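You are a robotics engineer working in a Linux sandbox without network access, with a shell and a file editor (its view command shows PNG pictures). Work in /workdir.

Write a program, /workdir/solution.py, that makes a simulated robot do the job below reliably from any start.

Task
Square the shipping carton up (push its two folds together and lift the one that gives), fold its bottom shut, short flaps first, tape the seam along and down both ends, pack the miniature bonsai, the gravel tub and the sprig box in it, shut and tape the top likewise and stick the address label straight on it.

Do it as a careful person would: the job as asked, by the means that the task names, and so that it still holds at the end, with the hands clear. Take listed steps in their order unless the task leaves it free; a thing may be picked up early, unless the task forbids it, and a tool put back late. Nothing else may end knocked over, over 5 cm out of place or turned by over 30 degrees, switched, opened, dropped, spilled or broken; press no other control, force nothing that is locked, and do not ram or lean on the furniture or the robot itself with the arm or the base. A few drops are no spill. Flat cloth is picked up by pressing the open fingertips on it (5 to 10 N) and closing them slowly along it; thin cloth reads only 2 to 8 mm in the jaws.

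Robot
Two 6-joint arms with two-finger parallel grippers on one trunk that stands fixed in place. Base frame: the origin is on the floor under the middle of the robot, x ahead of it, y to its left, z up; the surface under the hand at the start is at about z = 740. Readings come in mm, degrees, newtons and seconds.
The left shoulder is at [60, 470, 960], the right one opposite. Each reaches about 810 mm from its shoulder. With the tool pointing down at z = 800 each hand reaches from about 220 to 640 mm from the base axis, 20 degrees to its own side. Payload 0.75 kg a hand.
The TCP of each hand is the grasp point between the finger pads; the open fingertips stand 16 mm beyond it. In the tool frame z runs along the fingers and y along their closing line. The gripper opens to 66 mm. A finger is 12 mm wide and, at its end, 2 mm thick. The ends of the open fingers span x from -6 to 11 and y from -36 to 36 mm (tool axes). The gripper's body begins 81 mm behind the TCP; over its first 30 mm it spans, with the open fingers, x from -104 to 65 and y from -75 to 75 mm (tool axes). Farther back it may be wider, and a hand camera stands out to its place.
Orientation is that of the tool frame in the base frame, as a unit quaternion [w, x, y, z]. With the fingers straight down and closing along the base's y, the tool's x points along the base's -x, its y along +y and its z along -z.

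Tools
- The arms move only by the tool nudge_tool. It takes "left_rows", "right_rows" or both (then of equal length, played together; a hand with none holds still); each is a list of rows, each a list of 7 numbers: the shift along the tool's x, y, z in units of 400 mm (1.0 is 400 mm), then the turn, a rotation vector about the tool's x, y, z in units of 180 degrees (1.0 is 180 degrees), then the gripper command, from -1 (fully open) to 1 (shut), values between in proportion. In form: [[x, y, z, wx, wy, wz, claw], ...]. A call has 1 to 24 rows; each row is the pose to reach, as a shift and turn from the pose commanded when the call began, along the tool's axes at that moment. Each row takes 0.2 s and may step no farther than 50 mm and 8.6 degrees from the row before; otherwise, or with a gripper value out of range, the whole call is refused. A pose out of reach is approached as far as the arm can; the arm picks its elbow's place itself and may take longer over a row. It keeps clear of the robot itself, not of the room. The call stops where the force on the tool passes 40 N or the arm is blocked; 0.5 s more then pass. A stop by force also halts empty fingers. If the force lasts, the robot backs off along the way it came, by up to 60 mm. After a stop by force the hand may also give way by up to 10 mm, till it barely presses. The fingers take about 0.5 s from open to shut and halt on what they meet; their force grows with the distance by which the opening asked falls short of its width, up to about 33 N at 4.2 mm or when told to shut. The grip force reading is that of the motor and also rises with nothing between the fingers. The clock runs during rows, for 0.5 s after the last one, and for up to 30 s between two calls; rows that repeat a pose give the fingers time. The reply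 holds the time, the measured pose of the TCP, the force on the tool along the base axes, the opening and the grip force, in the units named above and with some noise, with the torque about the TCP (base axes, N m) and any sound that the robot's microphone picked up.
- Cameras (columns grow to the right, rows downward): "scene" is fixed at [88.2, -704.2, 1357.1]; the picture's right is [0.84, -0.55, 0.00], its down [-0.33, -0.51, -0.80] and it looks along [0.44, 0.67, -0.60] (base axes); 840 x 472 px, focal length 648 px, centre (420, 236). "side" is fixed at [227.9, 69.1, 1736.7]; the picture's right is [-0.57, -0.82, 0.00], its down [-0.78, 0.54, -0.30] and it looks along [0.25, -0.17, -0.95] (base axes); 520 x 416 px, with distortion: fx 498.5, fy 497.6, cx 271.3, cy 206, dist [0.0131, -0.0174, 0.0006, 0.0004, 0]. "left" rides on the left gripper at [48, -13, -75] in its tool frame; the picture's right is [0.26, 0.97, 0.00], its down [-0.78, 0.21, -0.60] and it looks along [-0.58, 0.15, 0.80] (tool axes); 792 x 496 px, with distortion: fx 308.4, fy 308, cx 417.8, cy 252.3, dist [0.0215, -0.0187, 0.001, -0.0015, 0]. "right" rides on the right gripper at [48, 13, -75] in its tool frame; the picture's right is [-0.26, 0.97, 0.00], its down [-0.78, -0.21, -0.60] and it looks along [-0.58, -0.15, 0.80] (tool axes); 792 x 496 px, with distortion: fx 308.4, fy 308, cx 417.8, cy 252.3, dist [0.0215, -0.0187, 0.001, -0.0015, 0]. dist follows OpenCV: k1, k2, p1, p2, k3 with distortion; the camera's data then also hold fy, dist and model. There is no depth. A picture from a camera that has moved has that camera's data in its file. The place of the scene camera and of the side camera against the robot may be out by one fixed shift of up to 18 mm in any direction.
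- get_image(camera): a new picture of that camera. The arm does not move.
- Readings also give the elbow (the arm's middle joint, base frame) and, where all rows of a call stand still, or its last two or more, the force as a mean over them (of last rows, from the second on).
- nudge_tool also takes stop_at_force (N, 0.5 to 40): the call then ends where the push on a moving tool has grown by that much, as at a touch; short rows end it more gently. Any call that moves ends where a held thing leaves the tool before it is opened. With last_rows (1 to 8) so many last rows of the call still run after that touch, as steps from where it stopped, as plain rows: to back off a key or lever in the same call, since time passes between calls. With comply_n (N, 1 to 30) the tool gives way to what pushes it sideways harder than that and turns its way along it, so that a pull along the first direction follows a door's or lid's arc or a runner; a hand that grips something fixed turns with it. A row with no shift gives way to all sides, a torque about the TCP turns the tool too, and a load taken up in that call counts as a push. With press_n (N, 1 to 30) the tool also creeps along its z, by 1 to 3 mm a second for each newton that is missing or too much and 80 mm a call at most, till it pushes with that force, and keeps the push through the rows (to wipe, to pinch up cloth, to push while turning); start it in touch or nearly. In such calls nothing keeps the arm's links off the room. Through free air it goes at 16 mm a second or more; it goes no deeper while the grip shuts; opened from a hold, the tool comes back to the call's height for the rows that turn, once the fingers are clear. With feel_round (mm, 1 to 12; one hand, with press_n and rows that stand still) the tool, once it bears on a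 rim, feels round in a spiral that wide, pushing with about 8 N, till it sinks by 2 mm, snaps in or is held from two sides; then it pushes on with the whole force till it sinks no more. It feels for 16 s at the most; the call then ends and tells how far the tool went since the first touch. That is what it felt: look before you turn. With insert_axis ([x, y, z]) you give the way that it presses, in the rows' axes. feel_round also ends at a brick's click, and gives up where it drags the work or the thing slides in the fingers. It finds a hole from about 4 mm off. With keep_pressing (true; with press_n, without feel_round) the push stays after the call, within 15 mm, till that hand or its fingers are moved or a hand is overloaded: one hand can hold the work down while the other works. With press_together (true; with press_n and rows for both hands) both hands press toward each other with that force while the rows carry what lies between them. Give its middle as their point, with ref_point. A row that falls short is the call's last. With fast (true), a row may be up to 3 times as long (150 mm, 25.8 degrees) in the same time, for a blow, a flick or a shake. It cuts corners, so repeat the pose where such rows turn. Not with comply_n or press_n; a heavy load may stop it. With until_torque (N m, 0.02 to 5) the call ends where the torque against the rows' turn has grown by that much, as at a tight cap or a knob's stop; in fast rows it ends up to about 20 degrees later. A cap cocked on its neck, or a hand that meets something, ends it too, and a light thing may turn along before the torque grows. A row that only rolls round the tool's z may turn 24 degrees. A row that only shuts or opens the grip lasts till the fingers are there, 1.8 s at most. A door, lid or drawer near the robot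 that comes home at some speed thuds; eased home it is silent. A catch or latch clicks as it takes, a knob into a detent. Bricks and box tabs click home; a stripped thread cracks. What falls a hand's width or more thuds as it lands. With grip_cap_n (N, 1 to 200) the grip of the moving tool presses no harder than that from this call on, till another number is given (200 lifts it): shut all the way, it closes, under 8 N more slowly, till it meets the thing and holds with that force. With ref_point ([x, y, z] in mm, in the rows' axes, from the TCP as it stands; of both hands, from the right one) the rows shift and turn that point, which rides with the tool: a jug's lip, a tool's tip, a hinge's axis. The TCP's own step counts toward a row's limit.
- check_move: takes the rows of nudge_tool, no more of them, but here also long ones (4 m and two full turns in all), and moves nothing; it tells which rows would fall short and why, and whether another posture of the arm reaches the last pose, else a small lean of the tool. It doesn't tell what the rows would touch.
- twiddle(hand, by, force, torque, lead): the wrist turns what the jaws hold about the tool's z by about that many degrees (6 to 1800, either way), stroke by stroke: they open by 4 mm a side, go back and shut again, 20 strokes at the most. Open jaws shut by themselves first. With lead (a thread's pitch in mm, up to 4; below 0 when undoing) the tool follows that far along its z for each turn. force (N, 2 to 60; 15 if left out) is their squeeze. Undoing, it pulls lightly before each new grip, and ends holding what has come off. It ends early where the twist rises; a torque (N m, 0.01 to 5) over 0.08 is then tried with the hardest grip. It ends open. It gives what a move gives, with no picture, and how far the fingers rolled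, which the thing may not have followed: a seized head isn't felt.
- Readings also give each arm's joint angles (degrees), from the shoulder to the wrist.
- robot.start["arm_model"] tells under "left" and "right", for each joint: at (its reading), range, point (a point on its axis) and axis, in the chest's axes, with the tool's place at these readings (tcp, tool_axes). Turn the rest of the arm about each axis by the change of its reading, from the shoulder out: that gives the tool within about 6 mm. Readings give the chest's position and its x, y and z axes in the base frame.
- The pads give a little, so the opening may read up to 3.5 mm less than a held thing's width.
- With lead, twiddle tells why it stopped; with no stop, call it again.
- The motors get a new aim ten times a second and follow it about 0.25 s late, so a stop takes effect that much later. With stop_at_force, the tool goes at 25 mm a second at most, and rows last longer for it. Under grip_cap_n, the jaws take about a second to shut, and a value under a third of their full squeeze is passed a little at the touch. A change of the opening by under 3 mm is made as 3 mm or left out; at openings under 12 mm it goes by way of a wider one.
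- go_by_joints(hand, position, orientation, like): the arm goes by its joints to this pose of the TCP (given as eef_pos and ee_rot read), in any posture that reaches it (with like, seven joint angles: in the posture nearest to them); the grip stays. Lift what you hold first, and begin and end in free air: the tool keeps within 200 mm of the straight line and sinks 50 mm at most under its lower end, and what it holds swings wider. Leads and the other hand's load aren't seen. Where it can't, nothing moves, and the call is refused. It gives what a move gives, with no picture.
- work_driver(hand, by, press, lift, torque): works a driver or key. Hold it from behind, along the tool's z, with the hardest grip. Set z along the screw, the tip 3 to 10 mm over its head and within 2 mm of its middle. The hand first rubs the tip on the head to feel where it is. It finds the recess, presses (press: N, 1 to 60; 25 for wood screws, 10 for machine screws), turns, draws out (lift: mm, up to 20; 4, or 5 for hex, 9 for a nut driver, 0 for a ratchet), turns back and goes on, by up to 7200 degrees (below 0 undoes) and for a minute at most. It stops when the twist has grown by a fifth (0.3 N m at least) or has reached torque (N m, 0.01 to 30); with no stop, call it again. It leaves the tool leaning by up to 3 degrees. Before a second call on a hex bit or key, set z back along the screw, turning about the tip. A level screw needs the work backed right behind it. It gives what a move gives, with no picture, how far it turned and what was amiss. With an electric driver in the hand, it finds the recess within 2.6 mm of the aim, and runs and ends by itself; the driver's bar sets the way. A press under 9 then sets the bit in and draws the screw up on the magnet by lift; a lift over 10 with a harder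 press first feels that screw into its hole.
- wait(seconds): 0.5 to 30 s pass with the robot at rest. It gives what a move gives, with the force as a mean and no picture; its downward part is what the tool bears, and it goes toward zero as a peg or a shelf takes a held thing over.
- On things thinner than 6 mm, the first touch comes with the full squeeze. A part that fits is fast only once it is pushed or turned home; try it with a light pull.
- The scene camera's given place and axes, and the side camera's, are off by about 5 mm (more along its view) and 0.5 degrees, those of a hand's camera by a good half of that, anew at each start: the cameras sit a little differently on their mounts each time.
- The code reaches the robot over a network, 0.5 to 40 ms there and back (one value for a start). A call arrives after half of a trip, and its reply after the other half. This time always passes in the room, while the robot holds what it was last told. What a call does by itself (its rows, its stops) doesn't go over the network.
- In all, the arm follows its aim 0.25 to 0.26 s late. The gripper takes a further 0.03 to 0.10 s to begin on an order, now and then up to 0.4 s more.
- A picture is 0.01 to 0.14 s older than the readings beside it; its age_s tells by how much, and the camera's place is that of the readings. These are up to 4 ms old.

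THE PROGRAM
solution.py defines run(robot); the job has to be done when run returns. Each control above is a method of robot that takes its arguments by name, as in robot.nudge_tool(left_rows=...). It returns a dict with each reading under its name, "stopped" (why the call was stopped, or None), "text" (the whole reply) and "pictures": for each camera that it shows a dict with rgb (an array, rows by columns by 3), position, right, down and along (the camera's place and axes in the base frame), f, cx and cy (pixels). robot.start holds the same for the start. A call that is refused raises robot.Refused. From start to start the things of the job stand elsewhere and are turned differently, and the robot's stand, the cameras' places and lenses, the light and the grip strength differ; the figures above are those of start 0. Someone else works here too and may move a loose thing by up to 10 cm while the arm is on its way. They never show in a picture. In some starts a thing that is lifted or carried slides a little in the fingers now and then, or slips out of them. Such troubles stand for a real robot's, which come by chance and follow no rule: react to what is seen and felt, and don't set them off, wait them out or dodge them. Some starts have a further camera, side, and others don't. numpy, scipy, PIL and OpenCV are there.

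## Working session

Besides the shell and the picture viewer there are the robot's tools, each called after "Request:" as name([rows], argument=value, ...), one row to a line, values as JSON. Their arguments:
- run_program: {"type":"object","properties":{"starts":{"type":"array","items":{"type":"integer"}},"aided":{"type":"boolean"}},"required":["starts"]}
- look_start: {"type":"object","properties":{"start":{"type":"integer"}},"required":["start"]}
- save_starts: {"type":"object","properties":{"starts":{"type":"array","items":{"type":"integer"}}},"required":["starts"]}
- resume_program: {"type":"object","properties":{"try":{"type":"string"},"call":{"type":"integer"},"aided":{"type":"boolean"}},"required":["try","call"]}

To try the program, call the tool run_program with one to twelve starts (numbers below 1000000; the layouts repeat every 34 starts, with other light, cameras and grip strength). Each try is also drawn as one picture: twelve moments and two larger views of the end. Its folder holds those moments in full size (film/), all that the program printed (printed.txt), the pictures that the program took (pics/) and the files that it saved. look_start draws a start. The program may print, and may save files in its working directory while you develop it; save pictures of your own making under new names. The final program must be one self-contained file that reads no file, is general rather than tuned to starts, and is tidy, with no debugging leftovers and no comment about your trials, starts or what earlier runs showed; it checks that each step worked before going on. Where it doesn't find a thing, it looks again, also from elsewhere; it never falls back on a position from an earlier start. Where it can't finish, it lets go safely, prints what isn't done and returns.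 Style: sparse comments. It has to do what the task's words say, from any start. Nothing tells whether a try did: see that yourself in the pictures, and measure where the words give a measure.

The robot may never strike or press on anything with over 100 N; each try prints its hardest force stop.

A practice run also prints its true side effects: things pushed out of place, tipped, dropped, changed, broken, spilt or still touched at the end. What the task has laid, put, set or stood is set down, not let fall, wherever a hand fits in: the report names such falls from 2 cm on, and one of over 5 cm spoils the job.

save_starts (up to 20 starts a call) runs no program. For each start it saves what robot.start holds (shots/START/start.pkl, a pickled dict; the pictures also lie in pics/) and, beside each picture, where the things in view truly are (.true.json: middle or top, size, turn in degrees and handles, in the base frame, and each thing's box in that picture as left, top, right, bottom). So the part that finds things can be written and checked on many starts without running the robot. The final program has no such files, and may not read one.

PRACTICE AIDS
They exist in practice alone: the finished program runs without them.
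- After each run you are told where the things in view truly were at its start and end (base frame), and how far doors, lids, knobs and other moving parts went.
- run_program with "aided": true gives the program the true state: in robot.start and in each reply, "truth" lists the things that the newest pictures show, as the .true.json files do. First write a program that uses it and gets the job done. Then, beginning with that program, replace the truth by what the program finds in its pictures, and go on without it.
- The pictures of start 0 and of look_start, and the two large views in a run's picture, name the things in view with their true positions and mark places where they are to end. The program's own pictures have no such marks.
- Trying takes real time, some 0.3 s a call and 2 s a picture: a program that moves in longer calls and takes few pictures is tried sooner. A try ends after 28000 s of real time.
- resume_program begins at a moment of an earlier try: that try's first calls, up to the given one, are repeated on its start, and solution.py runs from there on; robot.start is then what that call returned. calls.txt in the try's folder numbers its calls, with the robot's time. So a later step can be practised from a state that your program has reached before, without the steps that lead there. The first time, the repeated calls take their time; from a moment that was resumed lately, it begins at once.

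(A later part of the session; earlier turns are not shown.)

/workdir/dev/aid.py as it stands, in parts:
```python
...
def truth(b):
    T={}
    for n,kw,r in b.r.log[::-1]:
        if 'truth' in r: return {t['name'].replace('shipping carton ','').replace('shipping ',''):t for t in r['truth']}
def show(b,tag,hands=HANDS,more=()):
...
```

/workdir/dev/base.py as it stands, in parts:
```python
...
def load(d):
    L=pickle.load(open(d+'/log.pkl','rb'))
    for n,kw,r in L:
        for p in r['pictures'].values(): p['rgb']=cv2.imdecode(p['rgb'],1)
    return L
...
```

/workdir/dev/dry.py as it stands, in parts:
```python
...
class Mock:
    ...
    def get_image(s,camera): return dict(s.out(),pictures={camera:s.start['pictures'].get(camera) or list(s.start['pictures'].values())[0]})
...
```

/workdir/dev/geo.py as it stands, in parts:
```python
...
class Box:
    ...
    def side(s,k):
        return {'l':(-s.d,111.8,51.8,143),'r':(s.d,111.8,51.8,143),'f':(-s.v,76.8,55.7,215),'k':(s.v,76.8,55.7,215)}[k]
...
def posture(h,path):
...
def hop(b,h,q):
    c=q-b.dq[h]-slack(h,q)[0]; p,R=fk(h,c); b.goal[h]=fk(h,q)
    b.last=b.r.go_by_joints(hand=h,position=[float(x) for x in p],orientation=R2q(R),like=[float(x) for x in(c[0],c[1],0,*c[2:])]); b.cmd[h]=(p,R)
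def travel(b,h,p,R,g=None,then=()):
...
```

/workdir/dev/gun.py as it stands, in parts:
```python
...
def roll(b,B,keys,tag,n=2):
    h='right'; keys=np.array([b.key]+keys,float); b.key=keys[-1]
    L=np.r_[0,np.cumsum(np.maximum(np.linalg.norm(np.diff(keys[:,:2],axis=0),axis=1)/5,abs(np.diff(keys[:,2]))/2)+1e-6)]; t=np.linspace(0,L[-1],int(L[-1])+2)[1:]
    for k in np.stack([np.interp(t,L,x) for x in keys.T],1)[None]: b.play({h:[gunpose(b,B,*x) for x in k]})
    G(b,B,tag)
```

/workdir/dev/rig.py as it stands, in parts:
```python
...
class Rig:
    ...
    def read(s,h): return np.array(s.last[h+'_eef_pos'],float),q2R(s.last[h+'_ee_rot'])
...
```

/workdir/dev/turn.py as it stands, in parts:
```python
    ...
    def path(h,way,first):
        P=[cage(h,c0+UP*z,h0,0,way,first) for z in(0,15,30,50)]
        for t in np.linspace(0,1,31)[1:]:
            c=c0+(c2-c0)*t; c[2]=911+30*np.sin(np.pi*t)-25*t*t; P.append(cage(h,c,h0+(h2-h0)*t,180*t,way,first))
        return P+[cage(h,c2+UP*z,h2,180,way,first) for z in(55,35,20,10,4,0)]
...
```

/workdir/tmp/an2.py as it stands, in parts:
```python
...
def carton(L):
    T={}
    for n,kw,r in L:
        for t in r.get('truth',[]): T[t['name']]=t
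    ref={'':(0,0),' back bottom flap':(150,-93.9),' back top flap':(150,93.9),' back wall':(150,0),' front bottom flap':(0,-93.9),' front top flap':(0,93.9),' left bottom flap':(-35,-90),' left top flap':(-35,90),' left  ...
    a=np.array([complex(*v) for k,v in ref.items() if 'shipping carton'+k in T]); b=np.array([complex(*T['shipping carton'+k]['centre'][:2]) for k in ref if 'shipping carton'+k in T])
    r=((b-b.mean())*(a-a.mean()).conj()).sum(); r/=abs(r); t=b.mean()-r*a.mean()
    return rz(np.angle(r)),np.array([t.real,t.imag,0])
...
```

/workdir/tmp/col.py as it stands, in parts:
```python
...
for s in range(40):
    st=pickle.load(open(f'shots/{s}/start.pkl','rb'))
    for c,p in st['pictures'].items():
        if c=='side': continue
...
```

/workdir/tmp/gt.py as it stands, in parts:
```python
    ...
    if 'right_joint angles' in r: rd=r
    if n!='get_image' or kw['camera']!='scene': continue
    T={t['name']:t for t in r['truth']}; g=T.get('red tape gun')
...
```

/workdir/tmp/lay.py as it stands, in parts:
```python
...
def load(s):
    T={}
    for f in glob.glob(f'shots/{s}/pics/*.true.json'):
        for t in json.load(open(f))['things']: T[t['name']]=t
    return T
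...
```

View /workdir/tmp/m.png

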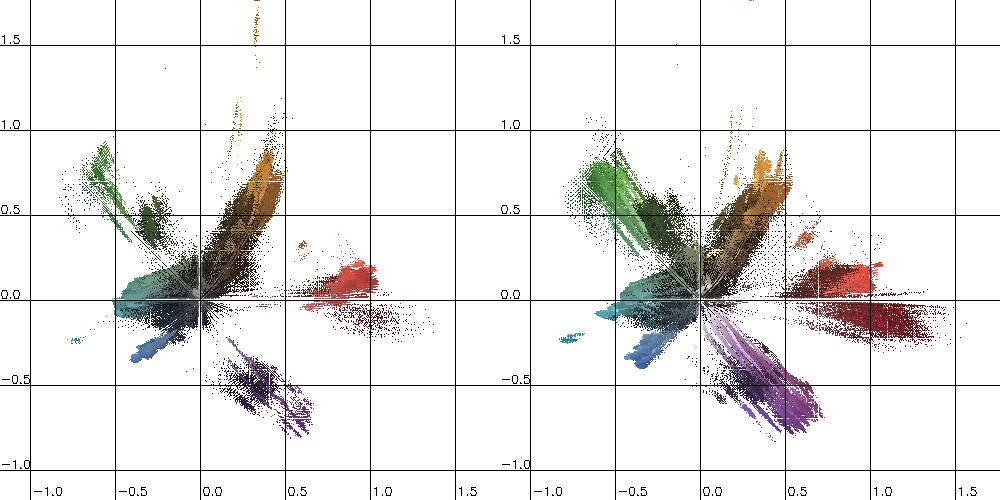

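View /workdir/tmp/m1.png

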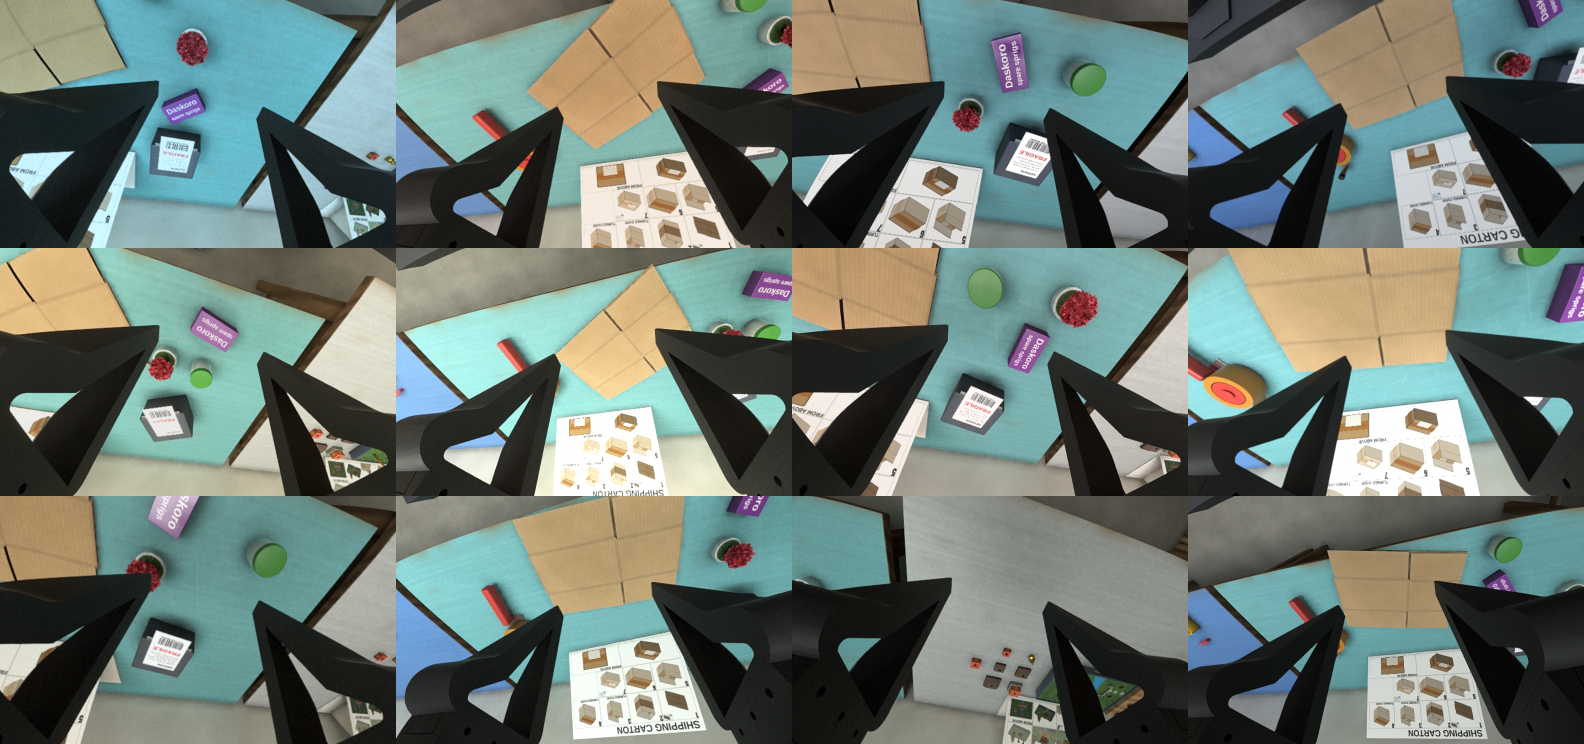

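```bash
mkdir -p /workdir/src && cd /workdir/src && cat > a_kin.py <<'E'
"""Builds, packs, tapes and labels a shipping carton with two arms. Millimetres, degrees and newtons throughout."""
from copy import copy
from itertools import product

import cv2
import numpy as np
from scipy.spatial.transform import Rotation

HANDS=('left','right')
SIDE={'left':-1,'right':1}
OTHER={'left':'right','right':'left'}
TABLE=740.
UP=np.array([0,0,1.])
Q_LOW=np.array([-175,-104,2,-175,-105,-175.])
Q_HIGH=np.array([175,70,178,175,126,175.])
STIFFNESS=np.array([72,160,136,100,60,20.])
FLANGE_TO_TOOL=np.array([[0,0,1.],[0,1,0],[-1,0,0]])
WRIST=199.6
TIP=16.
norm=np.linalg.norm

class Trouble(Exception):
    """A step did not go as planned."""

#: Geometry and kinematics
def sin(deg): return np.sin(np.radians(deg))
def cos(deg): return np.cos(np.radians(deg))
def rx(deg): c,s=cos(deg),sin(deg); return np.array([[1,0,0],[0,c,-s],[0,s,c]])
def ry(deg): c,s=cos(deg),sin(deg); return np.array([[c,0,s],[0,1,0],[-s,0,c]])
def rz(deg): c,s=cos(deg),sin(deg); return np.array([[c,-s,0],[s,c,0],[0,0,1]])
def spin(vector): return Rotation.from_rotvec(vector,degrees=True).as_matrix()
def spin_of(R): return Rotation.from_matrix(R).as_rotvec(degrees=True)
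def wrap(deg,period=360): return (deg+period/2)%period-period/2
def unit(v): return np.asarray(v,float)/norm(v,axis=-1,keepdims=True)
def level(head): return np.array([cos(head),sin(head),0.])
def bearing(v): return np.degrees(np.arctan2(v[1],v[0]))
def cross(a,b): return a[...,[1,2,0]]*b[...,[2,0,1]]-a[...,[2,0,1]]*b[...,[1,2,0]]
def frame(z,y):
    z=unit(z); y=unit(y-z*(y@z))
    return np.stack([cross(y,z),y,z],1)
def orient(head,down,roll=0.):
    """Tool orientation; at roll 0 the fingers close level and the camera is underneath."""
    return rz(head)@ry(down)@FLANGE_TO_TOOL@rz(roll)
def by_tip(point,R): return point-R[:,2]*TIP,R
def shoulder(hand): return np.array([60,-470.*SIDE[hand],960])
def chain(hand,q):
    """TCP, tool axes, and a point on and the direction of each joint axis."""
    s=SIDE[hand]; base=shoulder(hand); waist=rz(s*q[0]); upper=waist@ry(q[1]); fore=upper@ry(q[2]-90)
    elbow=base+upper@[60,0,300]; wrist=elbow+fore[:,0]*300; flange=fore@rx(s*q[3])@ry(q[4])
    axes=np.array([s*UP,upper[:,1],upper[:,1],s*fore[:,0],flange[:,1],s*flange[:,0]])
    return wrist+flange[:,0]*WRIST,flange@rx(s*q[5])@FLANGE_TO_TOOL,np.array([base,base,elbow,wrist,wrist,wrist]),axes
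def fk(hand,q): return chain(hand,q)[:2]
def chains(hand,Q):
    """Elbows, wrists, TCPs and tool axes of many postures at once."""
    s=SIDE[hand]
    def about(axis,deg): return Rotation.from_rotvec(deg[:,None]*np.eye(3)[axis],degrees=True).as_matrix()
    upper=about(2,s*Q[:,0])@about(1,Q[:,1]); fore=upper@about(1,Q[:,2]-90)
    elbow=shoulder(hand)+upper@[60,0,300]; wrist=elbow+fore[...,0]*300
    flange=fore@about(0,s*Q[:,3])@about(1,Q[:,4])@about(0,s*Q[:,5])
    return elbow,wrist,wrist+flange[...,0]*WRIST,flange@FLANGE_TO_TOOL
def ik(hand,p,R,near=None):
    s=SIDE[hand]; wrist=p-R[:,2]*WRIST-shoulder(hand); r=np.hypot(*wrist[:2]); span=norm(wrist); upper=np.hypot(60,300)
    if not 60<span<upper+299: return None
    lean=np.arctan2(r,wrist[2])-np.arccos((upper**2+span**2-300**2)/(2*upper*span))
    pitch=np.degrees(np.arctan2(upper*np.cos(lean)-wrist[2],r-upper*np.sin(lean)))
    q2=np.degrees(lean-np.arctan2(60,300)); M=(rz(bearing(wrist))@ry(pitch)).T@R@FLANGE_TO_TOOL.T
    hand_angles=np.degrees([s*np.arctan2(M[1,0],-M[2,0]),np.arccos(np.clip(M[0,0],-1,1)),s*np.arctan2(M[0,1],M[0,2])])
    q=np.array([s*bearing(wrist),q2,pitch-q2+90,*hand_angles])
    if near is None: return q
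    options=np.array([q,flipped(q)]); options[:,3::2]=near[3::2]+wrap(options[:,3::2]-near[3::2])
    return options[np.abs(options-near).sum(1).argmin()]
def flipped(q): return np.array([*q[:3],wrap(q[3]+180),-q[4],wrap(q[5]+180)])
def jacobian(hand,q):
    p,_,points,axes=chain(hand,q)
    return np.vstack([cross(axes,p-points).T/1000,axes.T])
def slack(hand,q):
    """How far each joint sags under the arm's weight, and how far friction makes it trail."""
    p,_,points,axes=chain(hand,q); base,elbow,wrist=points[1:4]; load=np.zeros(6)
    for mass,centre,n in((.8,base+.68*(elbow-base),2),(.75,elbow+.6*(wrist-elbow),3),(.95,(wrist+p)/2,6)):
        load[:n]+=(cross(centre-points[:n],-UP*mass*.00981)*axes[:n]).sum(1)
    return load*[0,.135,.15,.3,.15,0],np.array([.21,.2+.05*abs(load[1]),.42,.1,.1,.22])
def hand_balls(hand,gap):
    """Spheres (x, y, z, radius) that cover the gripper, in tool axes."""
    fingers=[(0,s*(gap/2+y),z,r) for s in(-1,1) for y,z,r in((1,12,6),(4,0,11),(8,-18,17),(12,-40,24),(12,-62,26))]
    rail=[(x,y,-85,18) for x in(-17,17) for y in(-60,-30,0,30,60)]
    body=[(-5,0,-115,42),(0,0,-160,42),(0,0,-200,45),(-90,0,-113,35),(-55,0,-110,25),(50,13*SIDE[hand],-85,25)]
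    return np.array(fingers+rail+body,float)
def arm_balls(hand,Q,gap,load=()):
    elbow,wrist,p,R=chains(hand,np.atleast_2d(Q)); balls=np.vstack([hand_balls(hand,gap),*load]); t=np.linspace(0,.85,5)[:,None]
    centres=[p[:,None]+balls[:,:3]@R.transpose(0,2,1),elbow[:,None]+(wrist-elbow)[:,None]*t,shoulder(hand)+(elbow-shoulder(hand))[:,None]*t[2:]]
    return np.concatenate(centres,1),np.r_[balls[:,3],[40]*5,[50]*3]
def spare(hand,Q):
    """Least room to the joint limits, the wrist's singularity, full stretch and the robot's trunk."""
    Q=np.atleast_2d(Q); centres,radii=arm_balls(hand,Q,66); stretch=norm(chains(hand,Q)[1]-shoulder(hand),axis=1).max()
    trunk=(np.maximum(centres[...,0]-174,centres[...,2]-846)-radii).min()+6
    return min((Q-Q_LOW).min(),(Q_HIGH-Q).min(),np.abs(Q[:,4]).min()-10,(592-stretch)*.7,trunk)
def postures(hand,path):
    """The better of the two wrist branches along a path of poses: its spare room and joint angles."""
    Q=[]
    for p,R,*_ in path:
        Q.append(ik(hand,p,R,Q[-1] if Q else None))
        if Q[-1] is None: return -99,None
    Q=np.array(Q); other=(Q-Q[0])*[1,1,1,1,-1,1]+flipped(Q[0])
    return max(((spare(hand,x),x) for x in(Q,other)),key=lambda option:min(option[0],20)+3*(option[1][0,4]>0))
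def block(centre,head,size): return np.array(centre,float),rz(head),np.array(size,float)/2
def block_gap(thing,points):
    centre,R,half=thing; beyond=np.abs((points-centre)@R)-half
    return norm(np.maximum(beyond,0),axis=-1)+np.minimum(beyond.max(-1),0)
E
cat > b_rig.py <<'E'

#: Moving the soft arms
class Arm:
    """One arm: what it was told, what it should reach, and the errors learnt for it."""
    def __init__(self,hand,reading):
        self.hand=hand; self.offset=np.zeros(6); self.mount=np.zeros(6); self.gap=66.; self.load=()
        self.update(reading); self.forget(); camera=reading['pictures'][hand]; p,R=self.read
        self.lens=(R.T@(np.array(camera['position'])-p),R.T@camera_axes(camera))
    def update(self,reading):
        w,x,y,z=reading[self.hand+'_ee_rot']
        self.read=(np.array(reading[self.hand+'_eef_pos'],float),Rotation.from_quat([x,y,z,w]).as_matrix())
        self.angles=self.refined(np.delete(reading[self.hand+'_joint angles'],2),*self.read)
        self.opening=reading[self.hand+'_opening']
    def refined(self,q,p,R):
        """Joint readings sharpened by the finer reading of the tool's pose."""
        rough,axes=fk(self.hand,q); J=jacobian(self.hand,q); J[:3]*=5
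        error=np.r_[(p-rough)/200,np.radians(spin_of(R@axes.T))]
        return q+np.degrees(np.linalg.solve(J.T@J+.01*np.eye(6),J.T@error))
    def forget(self):
        self.told=self.read; self.lost=True; self.goal=None; self.bias=np.zeros(6); self.way=np.zeros(6); self.exert()
    def exert(self,force=(0,0,0),torque=(0,0,0)): self.wrench=np.r_[force,torque].astype(float)
    @property
    def q(self): return self.angles+self.offset
    @property
    def pose(self): return fk(self.hand,self.q)
    @property
    def aim(self): return self.goal or self.pose
    @property
    def miss(self): return self.pose[0]-self.aim[0]
    def give(self,direction):
        """Millimetres that the tool yields for each newton along a direction."""
        lever=direction@jacobian(self.hand,self.q)[:3]
        return 1000*(lever*lever/STIFFNESS).sum()
    def line(self,p,R=None,gap=None,step=40.):
        p0,R0=self.aim; turn=np.zeros(3) if R is None else spin_of(R0.T@R)
        n=int(max(1,np.ceil(norm(p-p0)/step),np.ceil(norm(turn)/7)))
        return [(p0+(p-p0)*k/n,R0@spin(turn*k/n),gap) for k in range(1,n+1)]
    def commands(self,path):
        """Poses to ask for so that the tool truly follows the path and exerts its wrench."""
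        q=moved=self.q; out=[]
        for p,R,*gap in path:
            q=ik(self.hand,p,R,q)
            if q is None or abs(q[4])<6: raise Trouble(f'the {self.hand} hand cannot reach {np.round(p)}')
            sag,friction=slack(self.hand,q); going=np.abs(q-moved)>.06
            self.way=np.where(going,np.sign(q-moved),self.way*.7); moved=np.where(going,q,moved)
            strain=np.degrees(jacobian(self.hand,q).T@self.wrench/STIFFNESS)
            asked=np.clip(q-self.offset-sag+friction*self.way+self.bias+strain,Q_LOW+.3,Q_HIGH-.3)
            out.append((*fk(self.hand,asked),gap[0] if gap else None))
        self.goal=tuple(path[-1][:2])
        return out

class Rig:
    """Both arms, the cameras and the things that the arms must keep clear of."""
    def __init__(self,robot):
        self.robot=robot; self.arms={hand:Arm(hand,robot.start) for hand in HANDS}
        self.things={}; self.heard=''; self.scene_error=np.zeros(6); self.tints={}
    def __getitem__(self,hand): return self.arms[hand]
    def call(self,control,**arguments):
        try: reply=getattr(self.robot,control)(**arguments)
        except self.robot.Refused as refusal: raise Trouble(f'{control} was refused: {refusal}')
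        for arm in self.arms.values(): arm.update(reply)
        self.heard+=' '+(reply.get('heard') or '')
        return reply
    def wait(self,seconds): self.call('wait',seconds=seconds)
    def play(self,paths,**options):
        """Runs a path of (position, orientation, finger gap) for one hand or both together."""
        n=max(map(len,paths.values())); asked={h:self[h].commands(path+path[-1:]*(n-len(path))) for h,path in paths.items()}
        rows={h:[] for h in paths}; last={h:self[h].told for h in paths}
        for k in range(n):
            steps={h:(asked[h][k][0]-last[h][0],spin_of(last[h][1].T@asked[h][k][1])) for h in paths}
            m=int(max(max(norm(shift)/49,norm(turn)/8.4) for shift,turn in steps.values()))+1
            for h,(shift,turn) in steps.items():
                rows[h]+=[(last[h][0]+shift*j/m,last[h][1]@spin(turn*j/m),asked[h][k][2]) for j in range(1,m+1)]; last[h]=asked[h][k]
        n=len(rows[h])
        for batch in np.array_split(np.arange(n),(n+23)//24):
            arguments={}
            for h in paths:
                arm=self[h]; p0,R0=arm.told; arguments[h+'_rows']=[]
                for p,R,gap in(rows[h][k] for k in batch):
                    arm.gap=arm.gap if gap is None else gap
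                    row=(*((p-p0)@R0/400),*(spin_of(R0.T@R)/180),np.clip(1-arm.gap/33,-1,1))
                    arguments[h+'_rows'].append([float(value) for value in row])
                arm.told=(p,R)
            reply=self.call('nudge_tool',**arguments,**options)
            why=reply['stopped'] or next((line for line in reply['text'].split('\n') if 'out of reach' in line),None)
            if why:
                for h in HANDS:
                    if h in paths or h in why: self[h].forget()
                raise Trouble(why)
    def move(self,hand,p,R=None,gap=None,step=40.): self.play({hand:self[hand].line(p,R,gap,step)})
    def shift(self,hand,by,gap=None,step=40.): self.move(hand,self[hand].aim[0]+by,None,gap,step)
    def move_both(self,poses,step=40.): self.play({h:self[h].line(*pose,step=step) for h,pose in poses.items()})
    def grip(self,hands,gap,rows=4,**options): self.play({h:[(*self[h].aim,gap)]*rows for h in hands},**options)
    def settle(self,*hands,tolerance=1.,tries=4,most=1.5):
        """Trims the joints' aim until the tools stand where they should."""
        for _ in range(tries):
            off=[self[h] for h in hands if norm(self[h].miss)>tolerance]
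            if not off: break
            for arm in off: arm.bias=np.clip(arm.bias+.85*(ik(arm.hand,*arm.aim,arm.q)-arm.q),-most,most)
            self.play({arm.hand:[arm.aim] for arm in off})
    def hop(self,hand,q):
        """Goes by the joints, which also makes the commanded pose known again."""
        arm=self[hand]; asked=np.clip(q-arm.offset-slack(hand,q)[0],Q_LOW+.3,Q_HIGH-.3); p,R=fk(hand,asked); x,y,z,w=Rotation.from_matrix(R).as_quat().tolist()
        self.call('go_by_joints',hand=hand,position=p.tolist(),orientation=[w,x,y,z],like=np.insert(asked,2,0).tolist())
        arm.told=(p,R); arm.goal=fk(hand,q); arm.lost=False
    def clearance(self,hand,Q,gap=None,skip=(),alone=False):
        """Distance from the arm to the table, the trunk, the known things and the other arm, for each posture."""
        arm,other=self[hand],self[OTHER[hand]]; centres,radii=arm_balls(hand,Q,arm.gap if gap is None else gap,arm.load)
        gaps=[block_gap(thing,centres) for name,thing in self.things.items() if name not in skip]
        gaps.append(np.maximum(centres[...,0]-174,centres[...,2]-846)+8+30*alone)
        if 'table' not in skip: gaps.append(centres[...,2]-TABLE)
        if not alone:
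            (others,),sizes=arm_balls(other.hand,other.q,other.gap,other.load)
            squares=(centres**2).sum(-1)[...,None]-2*centres@others.T+(others**2).sum(-1)
            gaps.append((np.sqrt(np.maximum(squares,0))-sizes).min(-1)-10)
        return (np.min(gaps,0)-radii).min(1)
    def rate(self,hand,path,gap=0,skip=('carton','table'),enough=15):
        """How comfortably a hand can follow a path; below zero it cannot."""
        room,Q=postures(hand,path)
        return room if Q is None else min(room,self.clearance(hand,Q,gap,skip,True).min(),enough)
    def route(self,hand,start,end,gap,room=25.):
        """A way through joint space, found with two random trees."""
        ends=self.clearance(hand,np.array([start,end]),gap)-3; rng=np.random.default_rng(1)
        def span(a,b): return norm((a-b)*[8,8,6,3,4,1.5],axis=-1)
        def free(a,b):
            Q=np.linspace(a,b,int(span(a,b)/22)+2); needed=np.minimum(ends[0]+.1*span(Q,start),ends[1]+.1*span(Q,end))
            return (self.clearance(hand,Q,gap)>=np.minimum(room,needed)).all()
        if free(start,end): return [start,end]
        low=[-60,-80,22,-170,min(16,start[4],end[4]),-170]; trees=([[start]],[[end]])
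        for k in range(1500):
            scatter=rng.normal(size=6)*[8,12,12,20,15,20]*rng.uniform(.3,1.5+k/200)
            q=np.clip(start+(end-start)*rng.choice([0,1,rng.random()])+scatter,low,Q_HIGH-8); joined=[]
            for tree in trees:
                branch=min(tree,key=lambda way:span(way[-1],q))
                if free(branch[-1],q): tree.append(branch+[q]); joined.append(branch)
            if len(joined)==2: break
        else: raise Trouble(f'there is no free way for the {hand} hand')
        way=joined[0]+[q]+joined[1][::-1]
        for _ in range(25):
            i,j=sorted(rng.choice(len(way)-1,2,replace=False)); a,b=(way[n]+(way[n+1]-way[n])*rng.random() for n in(i,j))
            if free(a,b): way=way[:i+1]+[a,b]+way[j+1:]
        return way
    def travel(self,hand,pose,gap=None,then=()):
        """Goes round all known things to a pose, in the posture that suits the path which follows."""
        arm=self[hand]; room,Q=postures(hand,[pose,*then])
        if room<-4: raise Trouble(f'the {hand} hand cannot reach {np.round(pose[0])}')
        if arm.lost: self.hop(hand,arm.q)
        way=self.route(hand,arm.q,Q[0],max(arm.gap,gap or 0)); Q=np.vstack([np.linspace(a,b,30) for a,b in zip(way,way[1:])])
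        p,R=chains(hand,Q)[2:]; turns=np.degrees(Rotation.from_matrix(R[:-1].transpose(0,2,1)@R[1:]).magnitude())
        cost=np.r_[0,np.cumsum(np.max([norm(np.diff(p,axis=0),axis=1)/40,turns/7.2,np.abs(np.diff(Q,axis=0)).max(1)/11],0)+1e-9)]
        marks=np.linspace(0,cost[-1],int(cost[-1])+2)[1:]; rows=[]; side=np.sign(arm.q[4]); arm.bias=np.zeros(6); arm.exert()
        for q in np.stack([np.interp(marks,cost,joint) for joint in Q.T],1):
            if q[4]*side>=9: rows.append((*fk(hand,q),gap)); continue
            if rows: self.play({hand:rows})
            self.hop(hand,q); rows=[]; side=np.sign(q[4])*(abs(q[4])>=9)
        self.play({hand:rows or [(*pose[:2],gap)]})
    def look(self,*cameras): return [View(self,name,self.robot.get_image(camera=name)['pictures'][name]) for name in cameras]
E
cat > c_see.py <<'E'

#: Seeing
def camera_axes(picture):
    u,_,v=np.linalg.svd(np.array([picture['right'],picture['down'],picture['along']],float).T)
    return u@v
def ramp(x,low,high): return np.clip((x-low)/(high-low),0,1)
def colour_is(kind,colours):
    """How well balanced colours (log red/green, log green/blue, log brightness) suit a kind of surface."""
    a,b,light=np.moveaxis(colours,-1,0)
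    if kind=='table': return ramp(-a,.12,.22)*ramp(-np.abs(b),-.3,-.2)
    if kind=='solid': return 1-colour_is('table',colours)
    if kind=='card': return ramp(a+b,.16,.3)*ramp(a,-.02,.06)*ramp(b-.4*a,-.1,0)
    if kind=='red': return ramp(a,.4,.6)*ramp(-np.abs(b),-.45,-.33)
    if kind=='green': return ramp(-a,.15,.3)*ramp(b,.22,.4)
    if kind=='purple': return ramp(a,0,.12)*ramp(-b,.12,.28)
    if kind=='white': return ramp(-np.hypot(a,b),-.24,-.14)*ramp(light,-.1,.15)
    return ramp(-np.hypot(a,b),-.26,-.16)*ramp(-light,.35,.6)

class View:
    """A picture with balanced colours, the true place of its camera and the arms as they stood."""
    def __init__(self,rig,name,picture):
        self.name=name; self.given=(np.array(picture['position'],float),camera_axes(picture))
        self.focal=np.array([picture['f'],picture.get('fy',picture['f'])]); self.centre=np.array([picture['cx'],picture['cy']])-.5
        self.dist=np.array(picture.get('dist',[0]*5),float); self.rgb=cv2.GaussianBlur(picture['rgb'].astype(np.float32),(0,0),.7)
        logs=np.log(self.rgb+8); colours=np.dstack([logs[...,0]-logs[...,1],logs[...,1]-logs[...,2],logs.mean(2)])
        teal=colours[::4,::4][(colours[::4,::4,0]<-.18)&(np.abs(colours[::4,::4,1])<.25)&(colours[::4,::4,2]>4)]
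        count,tint=rig.tints.get(name,(500,np.array([0,0,4.9])))
        if len(teal)>count: tint=np.median(teal,0)-[-.36,.03,0]; rig.tints[name]=(min(len(teal),6000),tint)
        self.colours=colours-tint.astype(np.float32)
        balls=[arm_balls(arm.hand,arm.q,arm.opening) for arm in rig.arms.values()]
        self.balls=np.vstack([np.c_[centres[0],radii] for centres,radii in balls])
        if name=='scene': self.place(rig.scene_error)
        else:
            arm=rig[name]; self.lens=arm.lens; R=self.given[1]@arm.lens[1].T
            self.angles=arm.refined(arm.angles,self.given[0]-R@arm.lens[0],R); self.place(np.r_[arm.offset,arm.mount])
        self.balls=self.balls[norm(self.balls[:,:3]-self.p,axis=1)>self.balls[:,3]+12]
    def place(self,error):
        if self.name=='scene': self.p,self.R=self.given[0]+error[:3],spin(error[3:])@self.given[1]
        else:
            p,R=fk(self.name,self.angles+error[:6]); self.p,self.R=p+R@(self.lens[0]+error[6:9]),R@spin(error[9:])@self.lens[1]
    def pixels(self,points):
        local=(points-self.p)@self.R; x,y=np.moveaxis(np.clip(local[...,:2]/np.maximum(local[...,2:],1),-4,4),-1,0)
        k=self.dist; r2=np.minimum(x*x+y*y,3.2); radial=1+r2*(k[0]+r2*(k[1]+r2*k[4]))
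        bent=[x*radial+2*k[2]*x*y+k[3]*(r2+2*x*x),y*radial+k[2]*(r2+2*y*y)+2*k[3]*x*y]
        return np.stack(bent,-1)*self.focal+self.centre
    def shows(self,points):
        """Whether points lie within the picture and not behind an arm."""
        uv=self.pixels(points); rays=points-self.p; depth=norm(rays,axis=-1,keepdims=True); to_balls=self.balls[:,:3]-self.p; along=rays@to_balls.T/depth
        hidden=((to_balls**2).sum(1)-along**2<self.balls[:,3]**2)&(along>0)&(along<depth+self.balls[:,3])
        return (rays@self.R[:,2]>15)&(uv>3).all(-1)&(uv<np.array(self.rgb.shape[1::-1])-4).all(-1)&~hidden.any(-1)
    def sample(self,image,uv): return cv2.remap(image,uv.astype(np.float32),None,cv2.INTER_LINEAR,borderMode=cv2.BORDER_REPLICATE)
    def votes(self,kind,points):
        """+1 where a grid of points shows that kind of surface, -1 where it shows another, 0 where it is hidden."""
        colours=self.sample(self.colours,self.pixels(points)); known=self.shows(points)*(1 if kind=='dark' else 1-colour_is('dark',colours))
        return (2*colour_is(kind,colours)-1)*known,known

def slab(corner,a,b,c): ring=corner+np.array([a*0,a,a+b,b]); return np.array([ring,ring+c])
def brick(low,high): low=np.array(low,float); return slab(low,*np.diag(high-low))
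def drum(x,y,z0,z1,r0,r1=None,n=20):
    angles=np.arange(n)*360/n
    return np.array([np.c_[x+r*cos(angles),y+r*sin(angles),np.full(n,z)] for z,r in((z0,r0),(z1,r1 or r0))])
def placed(parts,p,R): return [(kind,prism@R.T+p) for kind,prism in parts]
def faces(prism):
    """Outward normals and offsets of a prism's sides and two caps."""
    ring=prism[0]; cap=cross(ring[1]-ring[0],ring[2]-ring[1]); points=np.vstack([ring,prism[:,0]])
    normals=unit(np.vstack([cross(np.roll(ring,-1,0)-ring,prism[1]-ring),cap,cap]))
    normals*=np.sign(((points-prism.mean((0,1)))*normals).sum(1))[:,None]
    return normals,(normals*points).sum(1)
def entry(eye,rays,planes):
    """Where along each ray a convex body begins; infinite if the ray misses it."""
    slope=rays@planes[0].T+1e-9; t=(planes[1]-planes[0]@eye)/slope
    near,far=np.where(slope<0,t,0).max(1),np.where(slope>0,t,np.inf).min(1)
    return np.where(near<far,near,np.inf)
def corners(parts): return np.vstack([prism.reshape(-1,3) for _,prism in parts])
def outline(view,parts,step):
    """Points on the visible outline of the parts, as weights on their corners, with outward directions and kinds."""
    points=corners(parts); planes=[faces(prism) for _,prism in parts]; rows=[]; first=0
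    for number,(kind,prism) in enumerate(parts):
        n=prism.shape[1]; front=planes[number][0]@view.p>planes[number][1]
        for i in range(n if kind else 0):
            j=(i+1)%n
            for a,b,face in((i,j,n),(n+i,n+j,n+1),(j,n+j,j)):
                if front[i]!=front[face]:
                    count=int(norm(points[first+a]-points[first+b])/step+.5); rows+=[(first+a,first+b,(k+.5)/count,number) for k in range(count)]
        first+=2*n
    a,b,t,owner=np.array(rows).reshape(-1,4).T; a,b,owner=a.astype(int),b.astype(int),owner.astype(int); index=np.arange(len(t))
    weights=np.zeros((len(t),len(points))); weights[index,a]=1-t; weights[index,b]=t
    on=weights@points; rays=on-view.p; along=unit(points[b]-points[a]); out=unit(cross(along,rays))
    out*=np.sign(((on-np.array([prism.mean((0,1)) for _,prism in parts])[owner])*out).sum(1))[:,None]
    margin=out*norm(rays,axis=1,keepdims=True)*4/view.focal[0]; kinds=np.array([kind for kind,_ in parts])[owner]; keep=view.shows(on)&view.shows(on+margin)
    for (kind,_),body in zip(parts,planes):
        keep&=entry(view.p,rays+margin,body)>np.where((kinds==kind)|(kinds=='solid'),9,1)
    uv=view.pixels(on); normal=unit((view.pixels(on+along)-uv)[:,::-1]*[1,-1]+1e-9)
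    normal*=np.sign(((view.pixels(on+out)-uv)*normal).sum(1))[:,None]
    return weights[keep],uv[keep],normal[keep],kinds[keep]
def edges(view,parts,reach,step):
    """Where the picture shows the parts' outline, searched up to reach pixels to either side."""
    weights,uv,normal,kinds=outline(view,parts,step)
    if not len(uv): return weights,uv,normal,0
    offsets=np.arange(-reach-4,reach+4.1,.5); line=uv[:,None]+normal[:,None]*offsets[:,None]; colours=view.sample(view.colours,line); rgb=view.sample(view.rgb,line)
    inside=np.zeros(line.shape[:2]); dark=colour_is('dark',colours)*np.isin(kinds,('card','solid'))[:,None]
    for kind in set(kinds): inside[kinds==kind]=colour_is(kind,colours[kinds==kind])
    inside*=1-dark; outside=(1-inside)*(1-dark); slope=norm(rgb[:,9:-7]-rgb[:,7:-9],axis=2)
    gate=np.maximum(inside[:,3:-13],inside[:,:-16])*np.minimum(outside[:,13:-3],outside[:,16:])
    peak=np.pad((slope[:,1:-1]>=slope[:,:-2])&(slope[:,1:-1]>=slope[:,2:]),((0,0),(1,1)))
    score=peak*(gate>.4)*(slope>4)*np.sqrt(slope)*gate/(1+(offsets[8:-8]/reach)**2); k=score.argmax(1); found=score.max(1)>0
    before,at,after=(slope[np.arange(len(k)),np.clip(k+i,0,slope.shape[1]-1)] for i in(-1,0,1))
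    shift=offsets[8:-8][k]+.25*(before-after)/np.minimum(before-2*at+after,-1e-6)
    return weights[found],(uv+normal*shift[:,None])[found],normal[found],(found|(dark.max(1)<.5)).sum()
def solve(errors,x,guess,spread,scale,groups=None):
    """Robust least squares near a guess. Each group of errors may share a small shift of its picture."""
    J=np.stack([(errors(x+step)-errors(x-step))*5 for step in np.eye(len(x))*.1],1); e=errors(x); prior=1/np.asarray(spread,float)**2; start=x-guess
    if groups is not None: J=np.c_[J,groups]; prior=np.r_[prior,[1.5]*groups.shape[1]]; start=np.r_[start,np.zeros(groups.shape[1])]
    step=np.zeros(len(prior))
    for width in scale*np.array([3,2,1.4,1,1,1]):
        weight=.25/(1+((e+J@step)/width)**2)**2; H=J.T@(J*weight[:,None])+np.diag(prior)
        step=-np.linalg.solve(H,J.T@(weight*e)+prior*start)
    return x+step[:len(x)],e+J@step,np.sqrt(np.diag(np.linalg.inv(H)))[:len(x)]
def fit(views,shape,guess,spread,reaches=(24,12,6,4),step=7.):
    """Fits the numbers of a shape to its outline. Returns them, the share of outline confirmed, and their uncertainty."""
    x=guess=np.array(guess,float)
    for reach in reaches:
        seen=[edges(view,shape(x),reach,step) for view in views]; total=sum(s[3] for s in seen)
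        if sum(len(s[1]) for s in seen)<10: return guess,0.,np.array(spread,float)
        def errors(x):
            points=corners(shape(x))
            return np.concatenate([((view.pixels(weights@points)-uv)*normal).sum(1) for view,(weights,uv,normal,_) in zip(views,seen)])
        groups=np.vstack([np.kron(np.eye(len(views))[k],s[2]) for k,s in enumerate(seen)])
        x,left,doubt=solve(errors,x,guess,spread,max(1.5,reach/3),groups)
    return x,(np.abs(left)<2).sum()/total,doubt
def search(views,marks,low,high,heads,cell=5.):
    """Best place and heading on the table for marks (kind, points on the thing), with the share of votes for it."""
    size=int(max(np.hypot(*points[:,:2].T).max() for _,points in marks)/cell)+1
    X,Y=np.meshgrid(*(np.arange(a-size*cell,b+(size+1)*cell,cell) for a,b in zip(low,high))); layers=[]
    for kind,points in marks:
        heights=np.round(points[:,2]/6)*6
        for z in set(heights):
            votes,known=np.sum([view.votes(kind,np.dstack([X,Y,X*0+TABLE+z])) for view in views],0)
            layers.append(((votes/(known+.5)).astype(np.float32),points[heights==z]))
    best=(-2,None)
    for head in heads:
        score=0
        for votes,points in layers:
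            kernel=np.zeros((2*size+1,)*2,np.float32); i,j=(np.round(points@rz(head).T/cell).astype(int)+size).T[:2]; np.add.at(kernel,(j,i),1)
            score=score+cv2.matchTemplate(votes,kernel,cv2.TM_CCORR)
        j,i=np.unravel_index(score.argmax(),score.shape); share=score[j,i]/sum(len(points) for _,points in marks)
        if share>best[0]: best=(share,np.array([low[0]+i*cell,low[1]+j*cell,head]))
    return best[::-1]
def patch(x0,x1,y0,y1,z,step=10):
    return np.array([(x,y,z) for x in np.linspace(x0,x1,int((x1-x0)/step)+1) for y in np.linspace(y0,y1,int((y1-y0)/step)+1)],float)

class Carton:
    """The carton's state. u runs along the seam, v across it and z along the tube; the flaps at +z are the ones worked on."""
    BOARD,FLAP,TOP=3.5,76.3,57.2
    def __init__(self,x,y,head,shear=90.,lying=False,closed_below=False):
        self.x,self.y,self.head,self.shear,self.lying,self.closed_below=x,y,head,shear,lying,closed_below
        self.left=self.right=self.front=self.back=0.
    def but(self,**changes): other=copy(self); vars(other).update(changes); return other
    def toward(self,goal,t): return self.but(**{key:getattr(self,key)*(1-t)+getattr(goal,key)*t for key in('x','y','head')})
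    @property
    def d(self): return level(self.head)
    @property
    def v(self): return level(self.head+90)
    @property
    def mid(self): return np.array([self.x,self.y,TABLE+(self.TOP if self.closed_below else 131.5)])
    def at(self,u,v,z):
        """A point from the standing carton's middle, or from the table under the lying carton's lower wall."""
        return np.array([self.x,self.y,TABLE if self.lying else self.mid[2]])+self.d*u+self.v*v+UP*z
    def wall(self,name):
        """Middle, outward and lengthwise direction, length and hinge height of a wall of the standing carton."""
        slant=level(self.head+self.shear); sign=-1 if name in('left','front') else 1
        if name in('left','right'): middle,out,along,length,hinge=self.d*110,level(self.head+self.shear-90),slant,150,51.8
        else: middle,out,along,length,hinge=slant*75,self.v,self.d,220,55.7
        return self.mid+sign*(middle+out*self.BOARD/2),sign*out,along,length,hinge
    def flap(self,name,angle,radius,off=0.,along=0.):
        middle,out,way,_,hinge=self.wall(name)
        return middle+UP*hinge+radius*(UP*cos(angle)-out*sin(angle))+off*(out*cos(angle)+UP*sin(angle))+way*along
    def parts(self):
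        boards=[]
        for name in('left','right','front','back'):
            middle,out,along,length,hinge=self.wall(name); width=length-(7 if length<200 else 5)
            boards.append(slab(middle-along*length/2-out*self.BOARD/2-UP*hinge,along*length,UP*2*hinge,out*self.BOARD))
            for up,angle in((UP,getattr(self,name)),(-UP,90*self.closed_below)):
                way,thick=up*cos(angle)-out*sin(angle),(out*cos(angle)+up*sin(angle))*self.BOARD
                boards.append(slab(middle+up*hinge-along*width/2-thick/2,along*width,way*self.FLAP,thick))
        boards=np.array(boards)
        if self.lying: boards=(boards-self.mid)@spin(self.d*90).T+self.at(75*cos(self.shear),0,self.BOARD+75*sin(self.shear))
        return [('card',board) for board in boards]
    def block(self):
        local=(corners(self.parts())-self.mid)@rz(self.head); low,high=local.min(0),local.max(0)
        return block(self.mid+rz(self.head)@(low+high)/2,self.head,high-low)
    def marks(self):
        t=np.array(list(product((.08,.36,.64,.92),repeat=2))); boards=[board.mean(0) for _,board in self.but(x=0,y=0,head=0).parts()]
        return [('card',np.vstack([b[0]+t[:,:1]*(b[1]-b[0])+t[:,1:]*(b[3]-b[0]) for b in boards])-UP*TABLE)]
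    def fitted(self,views,reaches=(24,12,6,4),**spreads):
        keys={'x':25,'y':25,'head':8,**spreads}
        def state(x): return self.but(**dict(zip(keys,x)))
        x,share,doubt=fit(views,lambda x:state(x).parts(),[getattr(self,key) for key in keys],list(keys.values()),reaches)
        return state(x),share,dict(zip(keys,doubt))
E
cat > ../dev/off.py <<'E'
# offline helpers: rebuild Views from logs
import sys,pickle,glob,json,time,os
os.chdir('/workdir')
for f in sorted(glob.glob('src/[a-y]_*.py')): exec(compile(open(f).read(),f,'exec'))
def DBG(*a,**k): pass
np.set_printoptions(suppress=True,linewidth=190,precision=1)
DQ={7:{'left':[.57,-.08,.19,-1.95,.07,-.21],'right':[-1.09,.26,.15,4.09,-1.73,1.7]},1:{'left':[.08,.22,-.36,-.13,.24,3.56],'right':[-.11,-.09,.37,.55,-.93,.25]}}
def rundir(d): return sorted(glob.glob(f'runs/{d}*'))[0]
def load(d):
    L=[l for l in pickle.load(open(rundir(d)+'/log.pkl','rb')) if l[0]!='note']
    for n,kw,r in L:
        for p in r['pictures'].values(): p['rgb']=cv2.imdecode(p['rgb'],1)
    return L
def shot(s):
    st=pickle.load(open(f'shots/{s}/start.pkl','rb')); T={}
    for f in glob.glob(f'shots/{s}/pics/*.true.json'):
        for t in json.load(open(f))['things']: T[t['name']]=t
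    st['truth']=list(T.values()); return st
class Fake:
    def __init__(s,st): s.start=st
def names(r): return {t['name'].replace('shipping carton ','').replace('shipping ',''):t for t in r.get('truth',[])}
def replay(L,rig):
    for i,(n,kw,r) in enumerate(L):
        if 'left_eef_pos' in r:
            for a in rig.arms.values(): a.update(r)
        if n in('get_image','start'):
            for c,p in r['pictures'].items():
                if c!='side': yield i,View(rig,c,p),names(r)
def draw(v,parts,reach=4,step=7.,z=1):
    im=cv2.resize(np.clip(v.rgb,0,255).astype(np.uint8)[...,::-1],None,fx=z,fy=z,interpolation=cv2.INTER_CUBIC)
    for u in outline(v,parts,step)[1]: cv2.circle(im,tuple(int(round((x+.5)*z-.5)) for x in u),1,(0,0,255),-1)
    for u in edges(v,parts,reach,step)[1]: cv2.circle(im,tuple(int(round((x+.5)*z-.5)) for x in u),1,(0,255,0),-1)
    return im
def mont(ims,cols,w,out='tmp/m.png'):
    o=[cv2.resize(i,(w,int(w*i.shape[0]/i.shape[1])),interpolation=cv2.INTER_AREA if w<i.shape[1] else cv2.INTER_CUBIC) for i in ims]; H=max(i.shape[0] for i in o); o=[np.pad(i,((0,H-i.shape[0]),(0,0),(0,0))) for i in o]
    while len(o)%cols: o.append(o[0]*0)
    cv2.imwrite(out,np.vstack([np.hstack(o[i:i+cols]) for i in range(0,len(o),cols)]))
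def crop(v,im,p,r,z=1):
    u=(v.pixels(np.array(p,float))*z).astype(int); im=np.pad(im,((r,r),(r,r),(0,0))); u=np.clip(u,0,[im.shape[1]-2*r,im.shape[0]-2*r]); return im[u[1]:u[1]+2*r,u[0]:u[0]+2*r]
E
cd .. && cat > tmp/t1.py <<'E'
exec(open('/workdir/dev/off.py').read())
for s in range(40):
    st=shot(s); rig=Rig(Fake(st)); t=time.time(); V=[View(rig,c,st['pictures'][c]) for c in('scene','left','right')]
    C=Carton(0,0,0,2,True); x,sh=search(V,C.marks(),(280,-340),(640,120),range(-130,-29,5),8); T=names(st).get('carton')
    C=C.but(x=x[0],y=x[1],head=x[2]); F,q,d=C.fitted(V[:1])
    print(s,x-[*T['centre'][:2],T['yaw']] if T else x,'%.2f'%sh,np.array([F.x,F.y,F.head])-[*T['centre'][:2],T['yaw']] if T else '','%.2f'%q,[ (rig.tints.get(c,(0,np.zeros(3)))[1]*100).round() for c in('scene','left')],'%.1fs'%(time.time()-t)) if s%2==0 or sh<.5 else 0
E
python3 tmp/t1.py
```

```text
0 [14.  7. -3.] 0.77 [ 8.5  7.1 -0.5] 0.85 [array([ -5.,  -4., 511.]), array([-17., -11., 510.])] 0.3s
2 [6. 5. 5.] 0.78 [ 4.4 -1.  -0.1] 0.60 [array([ -3.,  -0., 483.]), array([ -9.,  -6., 500.])] 0.3s
4 [-1. 11.  1.] 0.77 [ 5.  18.4 -0.7] 0.48 [array([ -4.,  -4., 492.]), array([ -0.,  -2., 499.])] 0.2s
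6 [13.  9.  2.] 0.75 [18.6  1.1 -0.1] 0.50 [array([  5.,   4., 514.]), array([  4.,   1., 513.])] 0.2s
8 [  4. -28.   1.] 0.72 [ 10.4 -33.   -1.2] 0.48 [array([ -4.,  -1., 504.]), array([ -1.,  -1., 521.])] 0.2s
10 [11. 12.  0.] 0.75 [ 8.1 16.7  0.1] 0.44 [array([  1.,   8., 517.]), array([  3.,   4., 518.])] 0.2s
12 [ 2. 21. -2.] 0.68 [-5.2 14.9  0.2] 0.57 [array([ -8.,  -6., 496.]), array([ -3.,  -4., 504.])] 0.2s
14 [12.  4.  2.] 0.72 [11.9  9.4  0.6] 0.61 [array([ -7.,  -7., 495.]), array([ -1.,  -4., 493.])] 0.2s
16 [ 5. 22. -2.] 0.75 [ 2.4 17.8  0.2] 0.62 [array([ -2.,   2., 487.]), array([ -2.,   1., 504.])] 0.2s
18 [ 8. 15. -2.] 0.69 [ 2.3 18.2 -0.2] 0.51 [array([-10., -10., 506.]), array([ -2.,  -7., 506.])] 0.2s
20 [ 1. -1.  2.] 0.79 [5.4 3.4 0.2] 0.62 [array([ -5., -10., 490.]), array([ -4.,  -7., 503.])] 0.2s
22 [-5. -5.  1.] 0.79 [-1.5  0.2 -0.4] 0.72 [array([ -3.,  -3., 492.]), array([  3.,  -2., 508.])] 0.2s
24 [-5. -3. -1.] 0.77 [ 0.3 -6.4 -0.6] 0.79 [array([ -5.,  -4., 487.]), array([ -7.,  -4., 502.])] 0.2s
26 [16.  7.  4.] 0.66 [-4.8  5.6  0.4] 0.91 [array([ -9.,  -7., 486.]), array([ -5.,  -4., 500.])] 0.2s
28 [-5.  2. -2.] 0.66 [4.9 0.5 1.3] 0.78 [array([  3.,   2., 482.]), array([ -1.,  -0., 492.])] 0.2s
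30 [-8. 10.  2.] 0.59 [-4.5 18.3  0.4] 0.38 [array([ -5.,  -2., 484.]), array([ -2.,  -5., 498.])] 0.2s
32 [ 536 -196  -80] 0.70  0.67 [array([-11.,  -4., 478.]), array([ -2.,   1., 489.])] 0.2s
34 [ 6. -1. -3.] 0.80 [ 6.3  3.9 -0.1] 0.70 [array([ -5.,  -2., 485.]), array([ -2.,  -0., 498.])] 0.2s
36 [-2.  5.  5.] 0.79 [6.6 1.6 0.2] 0.52 [array([ -5.,  -3., 484.]), array([ -4.,  -4., 510.])] 0.2s
38 [ 400 -132  -80] 0.77  0.72 [array([ -3.,   0., 494.]), array([ -1.,  -1., 500.])] 0.2s
```

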